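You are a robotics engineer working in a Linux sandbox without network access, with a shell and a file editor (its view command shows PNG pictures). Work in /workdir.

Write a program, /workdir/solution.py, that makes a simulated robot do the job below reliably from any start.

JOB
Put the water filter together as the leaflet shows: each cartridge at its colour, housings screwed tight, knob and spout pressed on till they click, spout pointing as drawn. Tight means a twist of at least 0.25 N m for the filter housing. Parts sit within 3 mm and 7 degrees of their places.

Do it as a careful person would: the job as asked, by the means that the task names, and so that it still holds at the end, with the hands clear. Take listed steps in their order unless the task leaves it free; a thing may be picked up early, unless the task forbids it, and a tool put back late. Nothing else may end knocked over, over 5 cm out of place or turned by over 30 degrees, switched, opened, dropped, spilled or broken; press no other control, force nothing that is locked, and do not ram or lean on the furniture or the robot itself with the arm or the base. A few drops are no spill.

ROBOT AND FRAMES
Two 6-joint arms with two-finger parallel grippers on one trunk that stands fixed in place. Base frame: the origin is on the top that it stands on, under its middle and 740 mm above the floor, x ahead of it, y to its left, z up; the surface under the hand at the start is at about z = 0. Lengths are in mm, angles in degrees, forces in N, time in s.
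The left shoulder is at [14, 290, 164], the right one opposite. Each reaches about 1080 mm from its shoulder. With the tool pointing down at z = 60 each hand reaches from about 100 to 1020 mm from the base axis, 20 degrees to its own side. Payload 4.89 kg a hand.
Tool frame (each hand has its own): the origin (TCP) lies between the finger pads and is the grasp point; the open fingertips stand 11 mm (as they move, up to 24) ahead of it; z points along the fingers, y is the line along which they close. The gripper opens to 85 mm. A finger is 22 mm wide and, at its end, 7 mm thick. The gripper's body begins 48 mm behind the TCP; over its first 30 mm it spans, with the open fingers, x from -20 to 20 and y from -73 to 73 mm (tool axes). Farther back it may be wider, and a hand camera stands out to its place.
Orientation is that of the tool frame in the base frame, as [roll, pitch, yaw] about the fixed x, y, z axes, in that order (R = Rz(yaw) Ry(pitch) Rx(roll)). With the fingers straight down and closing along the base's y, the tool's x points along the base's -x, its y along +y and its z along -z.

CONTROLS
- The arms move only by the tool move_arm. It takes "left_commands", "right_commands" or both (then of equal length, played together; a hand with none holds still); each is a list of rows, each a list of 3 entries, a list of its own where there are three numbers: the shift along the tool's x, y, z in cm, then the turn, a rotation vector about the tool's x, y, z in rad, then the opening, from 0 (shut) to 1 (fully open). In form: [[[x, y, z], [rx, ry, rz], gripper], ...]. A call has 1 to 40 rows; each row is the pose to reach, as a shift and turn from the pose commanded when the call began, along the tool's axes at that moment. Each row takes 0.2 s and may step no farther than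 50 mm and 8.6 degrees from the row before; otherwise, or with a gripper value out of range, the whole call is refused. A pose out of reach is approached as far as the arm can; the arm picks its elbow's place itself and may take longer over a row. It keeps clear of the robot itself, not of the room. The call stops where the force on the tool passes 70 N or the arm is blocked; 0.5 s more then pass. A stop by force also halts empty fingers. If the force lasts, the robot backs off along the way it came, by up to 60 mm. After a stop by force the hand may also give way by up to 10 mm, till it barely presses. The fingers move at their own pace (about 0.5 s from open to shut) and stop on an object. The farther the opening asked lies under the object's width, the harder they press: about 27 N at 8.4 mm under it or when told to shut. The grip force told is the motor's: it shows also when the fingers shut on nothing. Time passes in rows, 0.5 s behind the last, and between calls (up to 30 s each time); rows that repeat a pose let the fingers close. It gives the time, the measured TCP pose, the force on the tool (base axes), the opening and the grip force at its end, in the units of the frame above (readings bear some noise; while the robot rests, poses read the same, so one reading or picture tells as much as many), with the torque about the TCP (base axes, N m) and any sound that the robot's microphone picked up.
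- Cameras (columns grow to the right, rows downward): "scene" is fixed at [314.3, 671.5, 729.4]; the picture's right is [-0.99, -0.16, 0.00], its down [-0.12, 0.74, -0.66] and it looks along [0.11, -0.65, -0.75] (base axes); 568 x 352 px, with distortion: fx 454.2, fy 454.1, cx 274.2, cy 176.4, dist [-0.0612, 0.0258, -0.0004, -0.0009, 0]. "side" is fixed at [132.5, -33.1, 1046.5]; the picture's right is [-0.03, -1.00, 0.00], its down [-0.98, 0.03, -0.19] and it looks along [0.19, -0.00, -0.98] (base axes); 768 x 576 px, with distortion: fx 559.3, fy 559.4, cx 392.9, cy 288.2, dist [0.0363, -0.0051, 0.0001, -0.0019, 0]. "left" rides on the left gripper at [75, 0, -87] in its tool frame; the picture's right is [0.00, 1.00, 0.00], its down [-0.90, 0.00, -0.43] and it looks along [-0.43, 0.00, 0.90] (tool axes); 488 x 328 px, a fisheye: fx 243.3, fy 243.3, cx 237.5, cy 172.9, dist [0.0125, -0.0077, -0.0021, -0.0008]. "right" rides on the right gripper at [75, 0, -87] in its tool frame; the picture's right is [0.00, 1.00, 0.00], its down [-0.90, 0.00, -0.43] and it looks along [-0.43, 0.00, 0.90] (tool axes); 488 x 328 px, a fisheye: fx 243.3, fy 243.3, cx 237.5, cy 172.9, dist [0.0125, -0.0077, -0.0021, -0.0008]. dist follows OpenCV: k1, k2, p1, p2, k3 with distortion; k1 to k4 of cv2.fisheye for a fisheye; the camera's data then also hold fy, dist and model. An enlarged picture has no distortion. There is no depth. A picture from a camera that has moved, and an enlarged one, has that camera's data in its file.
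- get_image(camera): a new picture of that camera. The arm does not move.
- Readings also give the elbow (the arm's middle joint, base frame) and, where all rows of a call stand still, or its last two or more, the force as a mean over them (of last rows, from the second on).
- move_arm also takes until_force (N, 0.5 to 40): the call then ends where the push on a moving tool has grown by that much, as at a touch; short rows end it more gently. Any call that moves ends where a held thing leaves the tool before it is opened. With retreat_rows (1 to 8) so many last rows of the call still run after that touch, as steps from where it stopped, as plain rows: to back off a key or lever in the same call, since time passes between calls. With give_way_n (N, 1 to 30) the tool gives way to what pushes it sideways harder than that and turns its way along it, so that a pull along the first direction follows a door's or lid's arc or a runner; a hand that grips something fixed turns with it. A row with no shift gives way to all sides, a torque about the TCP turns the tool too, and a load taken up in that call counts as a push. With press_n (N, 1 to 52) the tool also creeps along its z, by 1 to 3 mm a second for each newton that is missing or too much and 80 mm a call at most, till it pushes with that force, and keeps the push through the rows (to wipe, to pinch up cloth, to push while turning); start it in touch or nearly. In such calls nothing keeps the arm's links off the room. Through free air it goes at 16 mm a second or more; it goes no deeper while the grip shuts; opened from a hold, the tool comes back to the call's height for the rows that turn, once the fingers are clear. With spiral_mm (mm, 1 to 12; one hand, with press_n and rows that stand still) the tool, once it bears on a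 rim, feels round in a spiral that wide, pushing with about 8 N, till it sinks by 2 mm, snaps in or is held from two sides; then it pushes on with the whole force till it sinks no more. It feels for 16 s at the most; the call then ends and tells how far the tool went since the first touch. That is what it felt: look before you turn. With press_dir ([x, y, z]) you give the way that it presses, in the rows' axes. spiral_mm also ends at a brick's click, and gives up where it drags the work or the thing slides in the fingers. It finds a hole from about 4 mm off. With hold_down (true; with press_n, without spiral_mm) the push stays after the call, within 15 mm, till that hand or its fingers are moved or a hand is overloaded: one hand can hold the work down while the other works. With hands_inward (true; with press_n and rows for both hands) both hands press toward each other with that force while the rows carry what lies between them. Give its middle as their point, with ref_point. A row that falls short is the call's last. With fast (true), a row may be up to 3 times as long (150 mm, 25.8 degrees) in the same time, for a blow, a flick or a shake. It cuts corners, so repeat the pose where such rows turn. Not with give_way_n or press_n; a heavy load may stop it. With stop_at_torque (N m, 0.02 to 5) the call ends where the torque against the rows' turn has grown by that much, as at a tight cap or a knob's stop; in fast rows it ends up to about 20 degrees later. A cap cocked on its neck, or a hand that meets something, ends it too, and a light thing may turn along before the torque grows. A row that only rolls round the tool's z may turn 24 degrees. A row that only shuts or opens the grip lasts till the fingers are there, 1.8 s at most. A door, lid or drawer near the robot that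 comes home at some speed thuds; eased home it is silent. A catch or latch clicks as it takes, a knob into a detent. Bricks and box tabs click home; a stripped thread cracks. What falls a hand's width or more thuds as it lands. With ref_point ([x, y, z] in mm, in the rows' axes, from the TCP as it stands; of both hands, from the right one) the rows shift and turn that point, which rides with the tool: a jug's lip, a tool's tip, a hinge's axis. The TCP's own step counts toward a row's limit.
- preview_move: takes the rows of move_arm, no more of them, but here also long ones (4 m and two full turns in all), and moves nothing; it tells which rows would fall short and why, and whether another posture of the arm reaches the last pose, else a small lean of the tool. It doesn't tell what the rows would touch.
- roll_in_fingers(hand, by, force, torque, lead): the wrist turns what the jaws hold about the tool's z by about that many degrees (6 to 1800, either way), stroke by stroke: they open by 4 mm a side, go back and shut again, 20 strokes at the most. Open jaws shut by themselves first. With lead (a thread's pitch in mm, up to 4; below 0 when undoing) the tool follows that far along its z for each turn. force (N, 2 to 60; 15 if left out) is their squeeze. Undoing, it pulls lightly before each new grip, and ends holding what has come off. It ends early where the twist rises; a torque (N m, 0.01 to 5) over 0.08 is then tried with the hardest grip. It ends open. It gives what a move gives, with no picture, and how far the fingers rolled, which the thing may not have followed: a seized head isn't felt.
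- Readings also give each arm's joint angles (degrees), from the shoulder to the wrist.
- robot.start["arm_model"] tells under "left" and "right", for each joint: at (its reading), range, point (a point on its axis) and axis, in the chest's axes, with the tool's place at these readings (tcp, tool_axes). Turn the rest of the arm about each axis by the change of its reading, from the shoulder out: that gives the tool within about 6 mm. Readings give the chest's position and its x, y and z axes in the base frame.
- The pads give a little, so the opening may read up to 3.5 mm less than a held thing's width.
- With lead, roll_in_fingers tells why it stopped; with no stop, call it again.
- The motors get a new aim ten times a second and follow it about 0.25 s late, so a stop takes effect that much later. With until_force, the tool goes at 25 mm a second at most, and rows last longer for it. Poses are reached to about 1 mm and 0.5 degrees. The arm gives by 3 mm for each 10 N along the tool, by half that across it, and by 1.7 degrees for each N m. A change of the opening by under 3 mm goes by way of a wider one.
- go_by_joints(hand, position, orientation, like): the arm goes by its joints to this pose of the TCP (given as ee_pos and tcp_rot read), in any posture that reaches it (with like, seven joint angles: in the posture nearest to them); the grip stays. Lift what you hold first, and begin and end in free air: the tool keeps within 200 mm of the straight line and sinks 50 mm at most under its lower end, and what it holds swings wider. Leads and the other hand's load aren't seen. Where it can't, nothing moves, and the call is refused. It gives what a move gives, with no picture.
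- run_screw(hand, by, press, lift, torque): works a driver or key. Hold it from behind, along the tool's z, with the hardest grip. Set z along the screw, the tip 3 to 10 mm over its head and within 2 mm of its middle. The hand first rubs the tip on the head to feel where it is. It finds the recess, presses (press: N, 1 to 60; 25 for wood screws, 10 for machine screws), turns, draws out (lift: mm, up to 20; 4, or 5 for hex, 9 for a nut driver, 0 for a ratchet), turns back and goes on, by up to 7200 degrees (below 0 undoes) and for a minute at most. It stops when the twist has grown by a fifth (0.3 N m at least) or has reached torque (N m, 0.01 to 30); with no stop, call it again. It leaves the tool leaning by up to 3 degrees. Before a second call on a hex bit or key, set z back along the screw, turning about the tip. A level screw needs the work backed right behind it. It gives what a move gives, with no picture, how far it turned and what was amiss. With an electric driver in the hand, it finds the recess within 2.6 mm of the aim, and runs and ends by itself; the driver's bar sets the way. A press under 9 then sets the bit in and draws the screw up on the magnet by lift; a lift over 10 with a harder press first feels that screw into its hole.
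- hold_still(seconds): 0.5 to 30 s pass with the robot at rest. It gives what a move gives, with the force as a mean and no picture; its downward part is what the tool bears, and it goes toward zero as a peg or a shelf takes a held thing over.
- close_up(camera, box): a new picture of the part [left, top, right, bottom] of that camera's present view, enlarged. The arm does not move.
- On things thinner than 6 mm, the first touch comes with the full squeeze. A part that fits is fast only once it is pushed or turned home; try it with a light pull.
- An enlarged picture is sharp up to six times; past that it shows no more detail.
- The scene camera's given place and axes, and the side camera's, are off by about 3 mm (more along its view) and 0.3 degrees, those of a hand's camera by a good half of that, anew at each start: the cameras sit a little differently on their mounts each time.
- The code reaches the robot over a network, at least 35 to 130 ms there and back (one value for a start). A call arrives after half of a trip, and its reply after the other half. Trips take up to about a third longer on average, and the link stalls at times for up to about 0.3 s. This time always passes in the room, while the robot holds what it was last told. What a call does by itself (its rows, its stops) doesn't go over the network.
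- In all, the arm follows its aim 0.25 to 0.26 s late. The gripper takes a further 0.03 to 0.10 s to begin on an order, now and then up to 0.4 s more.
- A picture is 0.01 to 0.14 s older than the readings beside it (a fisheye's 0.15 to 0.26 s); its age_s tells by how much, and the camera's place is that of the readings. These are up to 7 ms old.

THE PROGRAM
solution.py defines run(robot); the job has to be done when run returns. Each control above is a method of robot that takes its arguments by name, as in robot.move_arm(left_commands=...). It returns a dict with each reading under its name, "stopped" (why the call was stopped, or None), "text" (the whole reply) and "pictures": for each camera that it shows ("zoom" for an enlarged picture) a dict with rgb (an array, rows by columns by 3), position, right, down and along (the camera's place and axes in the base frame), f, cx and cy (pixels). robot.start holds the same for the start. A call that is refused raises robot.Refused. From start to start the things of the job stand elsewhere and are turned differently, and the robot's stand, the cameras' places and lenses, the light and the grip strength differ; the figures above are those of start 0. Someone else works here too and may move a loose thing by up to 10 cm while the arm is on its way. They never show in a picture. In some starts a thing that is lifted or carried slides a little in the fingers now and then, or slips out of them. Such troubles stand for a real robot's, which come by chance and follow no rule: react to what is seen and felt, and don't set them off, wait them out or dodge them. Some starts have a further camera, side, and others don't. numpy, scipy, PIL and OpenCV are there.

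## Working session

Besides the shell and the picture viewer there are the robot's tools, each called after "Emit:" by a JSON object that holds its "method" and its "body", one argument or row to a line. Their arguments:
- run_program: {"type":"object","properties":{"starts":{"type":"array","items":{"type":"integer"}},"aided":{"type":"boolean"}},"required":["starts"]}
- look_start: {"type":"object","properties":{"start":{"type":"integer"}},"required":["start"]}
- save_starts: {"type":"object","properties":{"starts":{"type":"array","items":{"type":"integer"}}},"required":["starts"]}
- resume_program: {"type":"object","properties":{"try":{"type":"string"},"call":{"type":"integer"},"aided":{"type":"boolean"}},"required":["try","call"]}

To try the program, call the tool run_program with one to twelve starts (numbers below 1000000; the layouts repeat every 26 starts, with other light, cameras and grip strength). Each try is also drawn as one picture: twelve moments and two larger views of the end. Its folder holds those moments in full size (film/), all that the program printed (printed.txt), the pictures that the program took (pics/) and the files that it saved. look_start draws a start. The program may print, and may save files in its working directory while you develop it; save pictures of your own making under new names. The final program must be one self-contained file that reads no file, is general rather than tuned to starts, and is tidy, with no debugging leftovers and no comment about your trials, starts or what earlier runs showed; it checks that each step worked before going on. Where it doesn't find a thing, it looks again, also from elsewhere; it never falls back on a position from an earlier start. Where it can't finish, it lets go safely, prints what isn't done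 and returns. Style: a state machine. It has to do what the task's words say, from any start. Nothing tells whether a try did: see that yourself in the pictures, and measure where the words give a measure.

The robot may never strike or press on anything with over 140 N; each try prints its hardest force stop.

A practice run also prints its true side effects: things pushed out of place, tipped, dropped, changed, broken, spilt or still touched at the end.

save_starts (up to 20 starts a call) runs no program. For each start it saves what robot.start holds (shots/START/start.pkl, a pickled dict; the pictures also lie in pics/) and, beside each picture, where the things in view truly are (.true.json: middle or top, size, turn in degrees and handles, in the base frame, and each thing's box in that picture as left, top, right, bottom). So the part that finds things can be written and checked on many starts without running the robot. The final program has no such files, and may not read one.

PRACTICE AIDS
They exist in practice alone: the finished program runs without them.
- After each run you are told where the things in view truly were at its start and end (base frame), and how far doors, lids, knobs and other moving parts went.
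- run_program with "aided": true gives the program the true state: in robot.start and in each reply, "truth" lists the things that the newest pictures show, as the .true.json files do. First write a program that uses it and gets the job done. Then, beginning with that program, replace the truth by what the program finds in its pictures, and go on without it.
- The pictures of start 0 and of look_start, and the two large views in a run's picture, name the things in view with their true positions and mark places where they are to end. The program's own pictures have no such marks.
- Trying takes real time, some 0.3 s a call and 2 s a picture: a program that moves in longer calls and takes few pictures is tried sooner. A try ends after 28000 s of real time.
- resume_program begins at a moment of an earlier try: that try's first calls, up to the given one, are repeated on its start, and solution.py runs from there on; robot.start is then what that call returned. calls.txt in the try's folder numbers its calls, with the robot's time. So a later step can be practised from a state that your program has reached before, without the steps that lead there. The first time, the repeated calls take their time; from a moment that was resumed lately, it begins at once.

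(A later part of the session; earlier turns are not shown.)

Emit:
{"method": "run_program", "body": {
  "starts": [112,113,114,115,116,117,118,119,120,121,122,123],
  "aided": false
}}

```text
start 112: the program ran to its end; ended at 577 s after 264 calls; force stops 0; side effects: none; picture: runs/035_start112/film.png
truly, at the start (base frame, mm): filter seal middle [258.0, 195.0, 20.0], turned 73.0 degrees; sediment cartridge middle [477.0, 363.0, 45.0], turned -105.0 degrees; filter seal middle [237.0, 123.0, 20.0], turned 73.0 degrees; carbon cartridge middle [522.0, 202.0, 45.0], turned 154.0 degrees; filter seal middle [215.0, 51.0, 20.0], turned 73.0 degrees; mineral cartridge middle [307.0, 357.0, 45.0], turned 30.0 degrees; filter housing middle [131.0, -65.0, 59.0], turned 70.0 degrees; filter housing middle [431.0, -293.0, 59.0], turned -35.0 degrees; filter housing middle [386.0, -106.0, 59.0], turned 121.0 degrees; filter spout middle [574.0, -204.0, 101.0], turned -73.0 degrees; filter tap knob middle [230.0, -39.0, 12.0], turned 59.0 degrees; spout holder middle [565.0, -177.0, 23.0], turned -98.0 degrees; tall plate hoop middle [506.0, -480.0, 64.0], turned -90.0 degrees; tall plate hoop middle [464.0, -480.0, 64.0], turned -90.0 degrees; tall plate hoop middle [422.0, -480.0, 64.0], turned -90.0 degrees; water filter leaflet middle [666.0, 119.0, 133.0], turned -91.0 degrees
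truly, at the end (base frame, mm): filter seal middle [404.0, 80.0, 33.0], turned 13.0 degrees; sediment cartridge middle [404.0, 250.0, 92.0], turned -120.0 degrees; filter seal middle [404.0, 249.0, 33.0], turned 29.0 degrees; carbon cartridge middle [405.0, 165.0, 92.0], turned 154.0 degrees; filter seal middle [404.0, 164.0, 33.0], turned 164.0 degrees; mineral cartridge middle [403.0, 80.0, 92.0], turned 30.0 degrees; filter housing middle [404.0, 249.0, 93.0], turned 61.0 degrees; filter housing middle [404.0, 79.0, 93.0], turned -74.0 degrees; filter housing middle [404.0, 164.0, 93.0], turned -129.0 degrees; filter spout middle [427.0, -36.0, 114.0], turned -91.0 degrees; filter tap knob middle [376.0, -9.0, 47.0], turned 43.0 degrees
The water filter is assembled.

start 113: the program ran to its end; ended at 664 s after 291 calls; force stops 0; side effects: none; picture: runs/035_start113/film.png
truly, at the start (base frame, mm): filter seal middle [209.0, 188.0, 20.0], turned 78.0 degrees; sediment cartridge middle [474.0, 353.0, 45.0], turned 133.0 degrees; filter seal middle [194.0, 115.0, 20.0], turned 78.0 degrees; carbon cartridge middle [380.0, 315.0, 45.0], turned -133.0 degrees; filter seal middle [178.0, 41.0, 20.0], turned 78.0 degrees; mineral cartridge middle [297.0, 349.0, 45.0], turned 6.0 degrees; filter housing middle [255.0, -201.0, 59.0], turned 42.0 degrees; filter housing middle [317.0, -345.0, 59.0], turned -178.0 degrees; filter housing middle [352.0, -150.0, 59.0], turned 87.0 degrees; filter spout middle [458.0, -225.0, 101.0], turned -89.0 degrees; filter tap knob middle [89.0, 48.0, 12.0], turned 81.0 degrees; water filter leaflet middle [619.0, 100.0, 133.0], turned -90.0 degrees; water filter base middle [363.0, 80.0, 32.0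], turned -90.0 degrees; spout holder middle [458.0, -196.0, 23.0], turned -114.0 degrees; tall plate hoop middle [456.0, -530.0, 64.0], turned -90.0 degrees; tall plate hoop middle [414.0, -530.0, 64.0], turned -90.0 degrees
truly, at the end (base frame, mm): filter seal middle [353.0, 29.0, 33.0], turned 18.0 degrees; sediment cartridge middle [355.0, 199.0, 92.0], turned 132.0 degrees; filter seal middle [354.0, 199.0, 33.0], turned 18.0 degrees; carbon cartridge middle [354.0, 115.0, 92.0], turned -134.0 degrees; filter seal middle [354.0, 114.0, 33.0], turned 152.0 degrees; mineral cartridge middle [352.0, 29.0, 92.0], turned 9.0 degrees; filter housing middle [354.0, 199.0, 93.0], turned 33.0 degrees; filter housing middle [353.0, 29.0, 93.0], turned 142.0 degrees; filter housing middle [354.0, 114.0, 93.0], turned 110.0 degrees; filter spout middle [375.0, -86.0, 114.0], turned -91.0 degrees; filter tap knob middle [324.0, -58.0, 47.0], turned 159.0 degrees
grasp: the fingers did not close on the knob
The water filter is assembled.

start 114: the program ran to its end; ended at 715 s after 303 calls; force stops 0; side effects: none; picture: runs/035_start114/film.png
truly, at the start (base frame, mm): filter seal middle [223.0, 73.0, 20.0], turned 107.0 degrees; sediment cartridge middle [419.0, 291.0, 45.0], turned 78.0 degrees; filter seal middle [244.0, 2.0, 20.0], turned 107.0 degrees; carbon cartridge middle [512.0, 155.0, 45.0], turned -149.0 degrees; filter seal middle [266.0, -70.0, 20.0], turned 107.0 degrees; mineral cartridge middle [284.0, 223.0, 45.0], turned -140.0 degrees; filter housing middle [277.0, -325.0, 59.0], turned 88.0 degrees; filter housing middle [414.0, -326.0, 59.0], turned 33.0 degrees; filter housing middle [365.0, -204.0,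 59.0], turned 70.0 degrees; filter spout middle [520.0, -342.0, 101.0], turned -93.0 degrees; filter tap knob middle [276.0, -211.0, 12.0], turned 77.0 degrees; tall plate hoop middle [506.0, -580.0, 64.0], turned -90.0 degrees; tall plate hoop middle [464.0, -580.0, 64.0], turned -90.0 degrees; water filter leaflet middle [657.0, 49.0, 133.0], turned -88.0 degrees; tall plate hoop middle [422.0, -580.0, 64.0], turned -90.0 degrees; spout holder middle [521.0, -313.0, 23.0], turned -118.0 degrees
truly, at the end (base frame, mm): filter seal middle [399.0, 151.0, 33.0], turned 168.0 degrees; sediment cartridge middle [400.0, 151.0, 92.0], turned 63.0 degrees; filter seal middle [399.0, 66.0, 33.0], turned 151.0 degrees; carbon cartridge middle [400.0, 66.0, 92.0], turned -149.0 degrees; filter seal middle [399.0, -19.0, 33.0], turned 155.0 degrees; mineral cartridge middle [400.0, -18.0, 92.0], turned -140.0 degrees; filter housing middle [399.0, 66.0, 94.0], turned 115.0 degrees; filter housing middle [400.0, -19.0, 93.0], turned -33.0 degrees; filter housing middle [399.0, 151.0, 93.0], turned 61.0 degrees; filter spout middle [424.0, -134.0, 114.0], turned -90.0 degrees; filter tap knob middle [372.0, -107.0, 47.0], turned 107.0 degrees
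The water filter is assembled.

start 115: the program ran to its end; ended at 613 s after 254 calls; force stops 0; side effects: none; picture: runs/035_start115/film.png
truly, at the start (base frame, mm): filter seal middle [242.0, 171.0, 20.0], turned 87.0 degrees; sediment cartridge middle [264.0, 372.0, 45.0], turned 95.0 degrees; filter seal middle [238.0, 96.0, 20.0], turned 87.0 degrees; carbon cartridge middle [476.0, 298.0, 45.0], turned -81.0 degrees; filter seal middle [234.0, 21.0, 20.0], turned 87.0 degrees; mineral cartridge middle [248.0, 300.0, 45.0], turned -45.0 degrees; filter housing middle [282.0, -129.0, 59.0], turned 170.0 degrees; filter housing middle [361.0, -337.0, 59.0], turned 94.0 degrees; filter housing middle [402.0, -134.0, 59.0], turned 178.0 degrees; filter spout middle [591.0, -243.0, 101.0], turned -73.0 degrees; filter tap knob middle [256.0, -55.0, 12.0], turned 75.0 degrees; spout holder middle [583.0, -215.0, 23.0], turned -98.0 degrees; water filter leaflet middle [637.0, 71.0, 133.0], turned -91.0 degrees; tall plate hoop middle [506.0, -530.0, 64.0], turned -90.0 degrees; tall plate hoop middle [464.0, -530.0, 64.0], turned -90.0 degrees; tall plate hoop middle [422.0, -530.0, 64.0], turned -90.0 degrees
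truly, at the end (base frame, mm): filter seal middle [401.0, 31.0, 33.0], turned 28.0 degrees; sediment cartridge middle [399.0, 199.0, 92.0], turned 6.0 degrees; filter seal middle [400.0, 200.0, 33.0], turned 159.0 degrees; carbon cartridge middle [400.0, 115.0, 92.0], turned -80.0 degrees; filter seal middle [400.0, 115.0, 33.0], turned 163.0 degrees; mineral cartridge middle [402.0, 30.0, 92.0], turned -90.0 degrees; filter housing middle [399.0, 200.0, 93.0], turned 163.0 degrees; filter housing middle [400.0, 115.0, 93.0], turned 56.0 degrees; filter housing middle [402.0, 30.0, 94.0], turned -155.0 degrees; filter spout middle [427.0, -85.0, 114.0], turned -90.0 degrees; filter tap knob middle [375.0, -58.0, 47.0], turned 31.0 degrees
The water filter is assembled.

start 116: the program ran to its end; ended at 675 s after 298 calls; force stops 0; side effects: none; picture: runs/035_start116/film.png
truly, at the start (base frame, mm): filter seal middle [259.0, 165.0, 20.0], turned 90.0 degrees; sediment cartridge middle [443.0, 408.0, 45.0], turned -102.0 degrees; filter seal middle [259.0, 90.0, 20.0], turned 90.0 degrees; carbon cartridge middle [380.0, 296.0, 45.0], turned -99.0 degrees; filter seal middle [258.0, 15.0, 20.0], turned 90.0 degrees; mineral cartridge middle [266.0, 315.0, 45.0], turned -30.0 degrees; filter housing middle [190.0, -183.0, 59.0], turned -116.0 degrees; filter housing middle [308.0, -323.0, 59.0], turned 70.0 degrees; filter housing middle [297.0, -202.0, 59.0], turned -107.0 degrees; filter spout middle [615.0, -304.0, 101.0], turned -62.0 degrees; filter tap knob middle [188.0, -6.0, 12.0], turned 116.0 degrees; spout holder middle [602.0, -278.0, 23.0], turned -87.0 degrees; water filter leaflet middle [631.0, 13.0, 133.0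], turned -101.0 degrees; tall plate hoop middle [506.0, -580.0, 64.0], turned -90.0 degrees; water filter base middle [413.0, 30.0, 32.0], turned -90.0 degrees; tall plate hoop middle [464.0, -580.0, 64.0], turned -90.0 degrees
truly, at the end (base frame, mm): filter seal middle [403.0, -20.0, 33.0], turned 31.0 degrees; sediment cartridge middle [404.0, 149.0, 92.0], turned -117.0 degrees; filter seal middle [404.0, 149.0, 33.0], turned 31.0 degrees; carbon cartridge middle [404.0, 65.0, 92.0], turned -99.0 degrees; filter seal middle [404.0, 64.0, 33.0], turned 165.0 degrees; mineral cartridge middle [404.0, -20.0, 92.0], turned -79.0 degrees; filter housing middle [404.0, 65.0, 93.0], turned -93.0 degrees; filter housing middle [404.0, -20.0, 93.0], turned 32.0 degrees; filter housing middle [404.0, 150.0, 93.0], turned -119.0 degrees; filter spout middle [427.0, -136.0, 114.0], turned -91.0 degrees; filter tap knob middle [375.0, -108.0, 47.0], turned 131.0 degrees
The water filter is assembled.

start 117: the program ran to its end; ended at 585 s after 259 calls; force stops 0; side effects: none; picture: runs/035_start117/film.png
truly, at the start (base frame, mm): filter seal middle [186.0, 204.0, 20.0], turned 110.0 degrees; sediment cartridge middle [453.0, 360.0, 45.0], turned 151.0 degrees; filter seal middle [211.0, 133.0, 20.0], turned 110.0 degrees; carbon cartridge middle [470.0, 180.0, 45.0], turned 17.0 degrees; filter seal middle [236.0, 62.0, 20.0], turned 110.0 degrees; mineral cartridge middle [275.0, 310.0, 45.0], turned 159.0 degrees; filter housing middle [165.0, -157.0, 59.0], turned -131.0 degrees; filter housing middle [311.0, -251.0, 59.0], turned -14.0 degrees; filter housing middle [372.0, -145.0, 59.0], turned 93.0 degrees; filter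 spout middle [498.0, -207.0, 101.0], turned -63.0 degrees; filter tap knob middle [244.0, -55.0, 12.0], turned 123.0 degrees; spout holder middle [485.0, -181.0, 23.0], turned -88.0 degrees; water filter leaflet middle [619.0, 100.0, 133.0], turned -90.0 degrees; water filter base middle [363.0, 80.0, 32.0], turned -90.0 degrees; tall plate hoop middle [456.0, -530.0, 64.0], turned -90.0 degrees; tall plate hoop middle [414.0, -530.0, 64.0], turned -90.0 degrees
truly, at the end (base frame, mm): filter seal middle [352.0, 29.0, 33.0], turned 169.0 degrees; sediment cartridge middle [353.0, 199.0, 92.0], turned 137.0 degrees; filter seal middle [352.0, 114.0, 33.0], turned 155.0 degrees; carbon cartridge middle [353.0, 114.0, 92.0], turned 17.0 degrees; filter seal middle [352.0, 198.0, 33.0], turned 155.0 degrees; mineral cartridge middle [353.0, 29.0, 92.0], turned 145.0 degrees; filter housing middle [352.0, 114.0, 93.0], turned -111.0 degrees; filter housing middle [352.0, 199.0, 93.0], turned -24.0 degrees; filter housing middle [353.0, 29.0, 93.0], turned 120.0 degrees; filter spout middle [377.0, -87.0, 114.0], turned -89.0 degrees; filter tap knob middle [325.0, -59.0, 47.0], turned 93.0 degrees
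The water filter is assembled.

start 118: the program ran to its end; ended at 1810 s after 867 calls; force stops 0; side effects: none; picture: runs/035_start118/film.png
truly, at the start (base frame, mm): filter seal middle [242.0, 127.0, 20.0], turned 92.0 degrees; sediment cartridge middle [492.0, 342.0, 45.0], turned 171.0 degrees; filter seal middle [244.0, 52.0, 20.0], turned 92.0 degrees; carbon cartridge middle [403.0, 271.0, 45.0], turned -77.0 degrees; filter seal middle [247.0, -23.0, 20.0], turned 92.0 degrees; mineral cartridge middle [247.0, 257.0, 45.0], turned 83.0 degrees; filter housing middle [175.0, -221.0, 59.0], turned -73.0 degrees; filter housing middle [293.0, -305.0, 59.0], turned 178.0 degrees; filter housing middle [325.0, -217.0, 59.0], turned 110.0 degrees; filter spout middle [500.0, -359.0, 101.0], turned -85.0 degrees; filter tap knob middle [114.0, -23.0, 12.0], turned 123.0 degrees; water filter leaflet middle [629.0, 5.0, 133.0], turned -98.0 degrees; spout holder middle [498.0, -330.0, 23.0], turned -110.0 degrees; water filter base middle [413.0, 30.0, 32.0], turned -90.0 degrees; tall plate hoop middle [506.0, -580.0, 64.0], turned -90.0 degrees; tall plate hoop middle [464.0, -580.0, 64.0], turned -90.0 degrees
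truly, at the end (base frame, mm): filter seal middle [403.0, 149.0, 33.0], turned 16.0 degrees; sediment cartridge middle [404.0, 149.0, 92.0], turned 171.0 degrees; filter seal middle [404.0, 64.0, 33.0], turned 168.0 degrees; carbon cartridge middle [404.0, 65.0, 92.0], turned -78.0 degrees; filter seal middle [404.0, -21.0, 33.0], turned 167.0 degrees; mineral cartridge middle [405.0, -21.0, 92.0], turned 84.0 degrees; filter housing middle [404.0, 64.0, 93.0], turned -111.0 degrees; filter housing middle [404.0, -21.0, 93.0], turned 139.0 degrees; filter housing middle [404.0, 149.0, 93.0], turned 103.0 degrees; filter spout middle [519.0, -152.0, 10.0], turned 8.0 degrees; filter tap knob middle [377.0, -109.0, 47.0], turned -12.0 degrees
aim: the spout is not where it was seen
check: the spout is not to be seen on its seat
inspect: the spout is not where it seemed to be
inspect: the spout is not where it seemed to be
inspect: the spout is not where it seemed to be
inspect: the spout is not where it seemed to be
inspect: the spout is not where it seemed to be
inspect: the spout is not where it seemed to be
inspect: the spout is not where it seemed to be
aim: the spout is not where it was seen
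inspect: the spout is not where it seemed to be
inspect: the spout is not where it seemed to be
inspect: the spout is not where it seemed to be
Not done: the spout at (138, 24) on the base.

start 119: the program ran to its end; ended at 642 s after 267 calls; force stops 0; side effects: none; picture: runs/035_start119/film.png
truly, at the start (base frame, mm): filter seal middle [158.0, 151.0, 20.0], turned 83.0 degrees; sediment cartridge middle [307.0, 507.0, 45.0], turned -122.0 degrees; filter seal middle [149.0, 77.0, 20.0], turned 83.0 degrees; carbon cartridge middle [401.0, 351.0, 45.0], turned 36.0 degrees; filter seal middle [140.0, 2.0, 20.0], turned 83.0 degrees; mineral cartridge middle [224.0, 413.0, 45.0], turned -103.0 degrees; filter housing middle [208.0, -211.0, 59.0], turned -96.0 degrees; filter housing middle [322.0, -278.0, 59.0], turned -31.0 degrees; filter housing middle [347.0, -125.0, 59.0], turned 136.0 degrees; filter spout middle [508.0, -210.0, 101.0], turned -88.0 degrees; filter tap knob middle [221.0, -133.0, 12.0], turned 64.0 degrees; water filter leaflet middle [557.0, 180.0, 133.0], turned -91.0 degrees; spout holder middle [507.0, -181.0, 23.0], turned -113.0 degrees; tall plate hoop middle [406.0, -480.0, 64.0], turned -90.0 degrees; tall plate hoop middle [364.0, -480.0, 64.0], turned -90.0 degrees; tall plate hoop middle [322.0, -480.0, 64.0], turned -90.0 degrees
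truly, at the end (base frame, mm): filter seal middle [304.0, 163.0, 33.0], turned 158.0 degrees; sediment cartridge middle [304.0, 249.0, 92.0], turned -137.0 degrees; filter seal middle [304.0, 248.0, 33.0], turned 172.0 degrees; carbon cartridge middle [305.0, 164.0, 92.0], turned 35.0 degrees; filter seal middle [304.0, 79.0, 33.0], turned 113.0 degrees; mineral cartridge middle [305.0, 78.0, 92.0], turned -148.0 degrees; filter housing middle [304.0, 78.0, 93.0], turned -75.0 degrees; filter housing middle [304.0, 248.0, 93.0], turned 49.0 degrees; filter housing middle [304.0, 163.0, 93.0], turned 159.0 degrees; filter spout middle [328.0, -37.0, 114.0], turned -91.0 degrees; filter tap knob middle [276.0, -10.0, 47.0], turned 64.0 degrees
The water filter is assembled.

start 120: the program ran to its end; ended at 607 s after 265 calls; force stops 0; side effects: none; picture: runs/035_start120/film.png
truly, at the start (base frame, mm): filter seal middle [132.0, 214.0, 20.0], turned 110.0 degrees; sediment cartridge middle [331.0, 383.0, 45.0], turned 134.0 degrees; filter seal middle [158.0, 144.0, 20.0], turned 110.0 degrees; carbon cartridge middle [305.0, 304.0, 45.0], turned -119.0 degrees; filter seal middle [184.0, 73.0, 20.0], turned 110.0 degrees; mineral cartridge middle [253.0, 382.0, 45.0], turned 87.0 degrees; filter housing middle [85.0, -162.0, 59.0], turned 158.0 degrees; filter housing middle [164.0, -262.0, 59.0], turned 53.0 degrees; filter housing middle [185.0, -141.0, 59.0], turned 125.0 degrees; filter spout middle [458.0, -159.0, 101.0], turned -83.0 degrees; filter tap knob middle [197.0, -57.0, 12.0], turned 56.0 degrees; water filter leaflet middle [518.0, 181.0, 133.0], turned -84.0 degrees; spout holder middle [454.0, -130.0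, 23.0], turned -108.0 degrees; water filter base middle [313.0, 80.0, 32.0], turned -90.0 degrees; tall plate hoop middle [406.0, -530.0, 64.0], turned -90.0 degrees; tall plate hoop middle [364.0, -530.0, 64.0], turned -90.0 degrees
truly, at the end (base frame, mm): filter seal middle [303.0, 29.0, 33.0], turned 6.0 degrees; sediment cartridge middle [305.0, 200.0, 92.0], turned 120.0 degrees; filter seal middle [303.0, 114.0, 33.0], turned 155.0 degrees; carbon cartridge middle [304.0, 115.0, 92.0], turned -135.0 degrees; filter seal middle [304.0, 200.0, 33.0], turned 154.0 degrees; mineral cartridge middle [303.0, 29.0, 92.0], turned -93.0 degrees; filter housing middle [304.0, 115.0, 93.0], turned -178.0 degrees; filter housing middle [303.0, 30.0, 93.0], turned 16.0 degrees; filter housing middle [304.0, 200.0, 93.0], turned 110.0 degrees; filter spout middle [325.0, -86.0, 114.0], turned -93.0 degrees; filter tap knob middle [275.0, -58.0, 47.0], turned 160.0 degrees
The water filter is assembled.

start 121: the program ran to its end; ended at 585 s after 271 calls; force stops 0; side effects: none; picture: runs/035_start121/film.png
truly, at the start (base frame, mm): filter seal middle [146.0, 119.0, 20.0], turned 117.0 degrees; sediment cartridge middle [339.0, 352.0, 45.0], turned 95.0 degrees; filter seal middle [180.0, 52.0, 20.0], turned 117.0 degrees; carbon cartridge middle [444.0, 362.0, 45.0], turned 69.0 degrees; filter seal middle [214.0, -14.0, 20.0], turned 117.0 degrees; mineral cartridge middle [177.0, 241.0, 45.0], turned -74.0 degrees; filter housing middle [185.0, -207.0, 59.0], turned -89.0 degrees; filter housing middle [307.0, -306.0, 59.0], turned -20.0 degrees; filter housing middle [401.0, -180.0, 59.0], turned -167.0 degrees; filter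 spout middle [545.0, -235.0, 101.0], turned -80.0 degrees; filter tap knob middle [197.0, -118.0, 12.0], turned -18.0 degrees; water filter leaflet middle [607.0, 160.0, 133.0], turned -90.0 degrees; spout holder middle [540.0, -206.0, 23.0], turned -105.0 degrees; tall plate hoop middle [456.0, -530.0, 64.0], turned -90.0 degrees; tall plate hoop middle [414.0, -530.0, 64.0], turned -90.0 degrees; tall plate hoop middle [372.0, -530.0, 64.0], turned -90.0 degrees
truly, at the end (base frame, mm): filter seal middle [354.0, 31.0, 33.0], turned 161.0 degrees; sediment cartridge middle [354.0, 200.0, 92.0], turned 80.0 degrees; filter seal middle [353.0, 201.0, 33.0], turned 163.0 degrees; carbon cartridge middle [354.0, 115.0, 92.0], turned 54.0 degrees; filter seal middle [353.0, 115.0, 33.0], turned 177.0 degrees; mineral cartridge middle [354.0, 30.0, 92.0], turned -119.0 degrees; filter housing middle [353.0, 200.0, 93.0], turned -50.0 degrees; filter housing middle [353.0, 115.0, 93.0], turned 1.0 degrees; filter housing middle [354.0, 30.0, 93.0], turned -158.0 degrees; filter spout middle [379.0, -85.0, 114.0], turned -89.0 degrees; filter tap knob middle [326.0, -58.0, 47.0], turned -32.0 degrees
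The water filter is assembled.

start 122: the program ran to its end; ended at 826 s after 398 calls; force stops 0; side effects: none; picture: runs/035_start122/film.png
truly, at the start (base frame, mm): filter seal middle [210.0, 159.0, 20.0], turned 102.0 degrees; sediment cartridge middle [286.0, 337.0, 45.0], turned 21.0 degrees; filter seal middle [226.0, 86.0, 20.0], turned 102.0 degrees; carbon cartridge middle [436.0, 324.0, 45.0], turned -54.0 degrees; filter seal middle [241.0, 12.0, 20.0], turned 102.0 degrees; mineral cartridge middle [192.0, 363.0, 45.0], turned -47.0 degrees; filter housing middle [153.0, -172.0, 59.0], turned 42.0 degrees; filter housing middle [334.0, -280.0, 59.0], turned 167.0 degrees; filter housing middle [312.0, -180.0, 59.0], turned 55.0 degrees; filter spout middle [445.0, -268.0, 101.0], turned -60.0 degrees; filter tap knob middle [74.0, 24.0, 12.0], turned -71.0 degrees; water filter leaflet middle [615.0, 19.0, 133.0], turned -92.0 degrees; spout holder middle [431.0, -242.0, 23.0], turned -85.0 degrees; water filter base middle [363.0, 80.0, 32.0], turned -90.0 degrees; tall plate hoop middle [456.0, -530.0, 64.0], turned -90.0 degrees; tall plate hoop middle [414.0, -530.0, 64.0], turned -90.0 degrees
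truly, at the end (base frame, mm): filter seal middle [353.0, 30.0, 33.0], turned 162.0 degrees; sediment cartridge middle [354.0, 199.0, 92.0], turned -9.0 degrees; filter seal middle [354.0, 199.0, 33.0], turned 161.0 degrees; carbon cartridge middle [354.0, 114.0, 92.0], turned -54.0 degrees; filter seal middle [354.0, 114.0, 33.0], turned 177.0 degrees; mineral cartridge middle [354.0, 29.0, 92.0], turned -167.0 degrees; filter housing middle [354.0, 29.0, 93.0], turned 49.0 degrees; filter housing middle [353.0, 114.0, 93.0], turned -171.0 degrees; filter housing middle [353.0, 199.0, 93.0], turned 44.0 degrees; filter spout middle [378.0, -86.0, 114.0], turned -89.0 degrees; filter tap knob middle [326.0, -59.0, 47.0], turned -47.0 degrees
carry: the knob slipped out of the fingers
inspect: the knob is not where it seemed to be
The water filter is assembled.

start 123: the program ran to its end; ended at 822 s after 372 calls; force stops 0; side effects: none; picture: runs/035_start123/film.png
truly, at the start (base frame, mm): filter seal middle [232.0, 135.0, 20.0], turned 93.0 degrees; sediment cartridge middle [307.0, 421.0, 45.0], turned 29.0 degrees; filter seal middle [236.0, 60.0, 20.0], turned 93.0 degrees; carbon cartridge middle [583.0, 330.0, 45.0], turned 77.0 degrees; filter seal middle [241.0, -15.0, 20.0], turned 93.0 degrees; mineral cartridge middle [310.0, 313.0, 45.0], turned -97.0 degrees; filter housing middle [114.0, -57.0, 59.0], turned 94.0 degrees; filter housing middle [269.0, -247.0, 59.0], turned 19.0 degrees; filter housing middle [301.0, -138.0, 59.0], turned 97.0 degrees; filter spout middle [451.0, -284.0, 101.0], turned -73.0 degrees; filter tap knob middle [123.0, 137.0, 12.0], turned -147.0 degrees; spout holder middle [443.0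, -256.0, 23.0], turned -98.0 degrees; water filter leaflet middle [556.0, 54.0, 133.0], turned -92.0 degrees; tall plate hoop middle [456.0, -530.0, 64.0], turned -90.0 degrees; tall plate hoop middle [414.0, -530.0, 64.0], turned -90.0 degrees; tall plate hoop middle [372.0, -530.0, 64.0], turned -90.0 degrees
truly, at the end (base frame, mm): filter seal middle [354.0, 115.0, 33.0], turned 153.0 degrees; sediment cartridge middle [353.0, 200.0, 92.0], turned 11.0 degrees; filter seal middle [354.0, 200.0, 33.0], turned 153.0 degrees; carbon cartridge middle [354.0, 115.0, 92.0], turned 122.0 degrees; filter seal middle [355.0, 30.0, 33.0], turned 147.0 degrees; mineral cartridge middle [355.0, 30.0, 92.0], turned -112.0 degrees; filter housing middle [353.0, 200.0, 93.0], turned 89.0 degrees; filter housing middle [354.0, 30.0, 93.0], turned 36.0 degrees; filter housing middle [354.0, 115.0, 93.0], turned 150.0 degrees; filter spout middle [378.0, -85.0, 114.0], turned -91.0 degrees; filter tap knob middle [327.0, -58.0, 47.0], turned 150.0 degrees
aim: the black cartridge is not where it was seen
grasp: the black cartridge slipped out of the fingers
The water filter is assembled.
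```

```bash
cd /workdir && ls runs/035_start118 runs/035_start118/film | head -40 && ls runs/035_start118/pics | wc -l && cat runs/035_start118/printed.txt && wc -l runs/035_start118/calls.txt && sed -n 215,330p runs/035_start118/calls.txt | cut -c1-200
```

```text
runs/035_start118:
calls.txt
film
film.png
pics
printed.txt
solution.py

runs/035_start118/film:
00_0s.png
01_41s.png
02_90s.png
03_134s.png
04_190s.png
05_297s.png
06_585s.png
07_915s.png
08_1076s.png
09_1261s.png
10_1562s.png
11_1810s.png
604
aim: the spout is not where it was seen
check: the spout is not to be seen on its seat
inspect: the spout is not where it seemed to be
inspect: the spout is not where it seemed to be
inspect: the spout is not where it seemed to be
inspect: the spout is not where it seemed to be
inspect: the spout is not where it seemed to be
inspect: the spout is not where it seemed to be
inspect: the spout is not where it seemed to be
aim: the spout is not where it was seen
inspect: the spout is not where it seemed to be
inspect: the spout is not where it seemed to be
inspect: the spout is not where it seemed to be
Not done: the spout at (138, 24) on the base.
867 runs/035_start118/calls.txt
215 474.9 s roll_in_fingers
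216 496.1 s roll_in_fingers
217 497.1 s move_arm
218 497.3 s preview_move
219 499.1 s move_arm
220 499.2 s get_image
221 499.9 s preview_move
222 503.1 s move_arm
223 503.2 s get_image
224 503.4 s preview_move
225 504.2 s move_arm
226 506.8 s move_arm
227 508.4 s move_arm
228 509.8 s move_arm
229 510.0 s preview_move
230 512.8 s move_arm
231 512.9 s get_image
232 514.4 s move_arm
233 518.8 s move_arm
234 521.1 s move_arm
235 523.3 s move_arm
236 524.3 s move_arm
237 585.5 s roll_in_fingers
238 608.1 s roll_in_fingers
239 609.1 s move_arm
240 609.4 s preview_move
241 611.2 s move_arm
242 611.3 s get_image
243 613.0 s preview_move
244 618.2 s move_arm
245 618.3 s get_image
246 618.5 s preview_move
247 619.3 s move_arm
248 621.9 s move_arm
249 623.6 s move_arm
250 625.2 s move_arm
251 625.6 s preview_move
252 630.2 s move_arm
253 630.3 s get_image
254 631.5 s move_arm
255 633.8 s move_arm
256 636.1 s move_arm
257 637.1 s move_arm
258 637.2 s preview_move
259 639.0 s move_arm
260 639.1 s get_image
261 639.6 s preview_move
262 641.2 s move_arm
263 641.4 s get_image
264 641.5 s close_up
265 642.2 s close_up
266 646.6 s preview_move
267 649.2 s move_arm
268 649.3 s get_image
269 649.4 s close_up
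270 650.1 s preview_move
271 652.5 s move_arm
272 652.6 s get_image
273 652.7 s close_up
274 653.2 s preview_move
275 655.0 s move_arm
276 655.2 s preview_move
277 659.6 s move_arm
278 659.7 s preview_move
279 662.5 s move_arm
280 662.6 s get_image
281 662.7 s preview_move
282 665.5 s move_arm
283 665.6 s preview_move
284 668.2 s move_arm
285 668.3 s get_image
286 669.8 s preview_move
287 674.0 s move_arm
288 674.1 s get_image
289 674.2 s close_up
290 674.9 s close_up
291 679.6 s preview_move
292 682.1 s move_arm
293 682.2 s get_image
294 682.3 s close_up
295 683.0 s preview_move
296 688.0 s move_arm
297 688.1 s get_image
298 688.2 s close_up
299 688.9 s preview_move
300 689.7 s move_arm
301 692.3 s move_arm
302 693.5 s move_arm
303 694.9 s move_arm
304 695.0 s preview_move
305 697.3 s move_arm
306 697.4 s get_image
307 697.5 s close_up
308 698.5 s move_arm
309 698.8 s get_image
310 698.9 s close_up
311 716.2 s move_arm
312 716.4 s get_image
313 716.5 s close_up
314 737.6 s move_arm
315 737.7 s get_image
316 737.8 s close_up
317 758.4 s move_arm
318 762.8 s move_arm
319 765.0 s move_arm
320 767.2 s move_arm
321 768.1 s move_arm
322 769.5 s move_arm
323 769.6 s preview_move
324 771.4 s move_arm
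325 771.5 s get_image
326 771.7 s close_up
327 772.4 s preview_move
328 774.2 s move_arm
329 774.3 s preview_move
330 777.5 s move_arm
```

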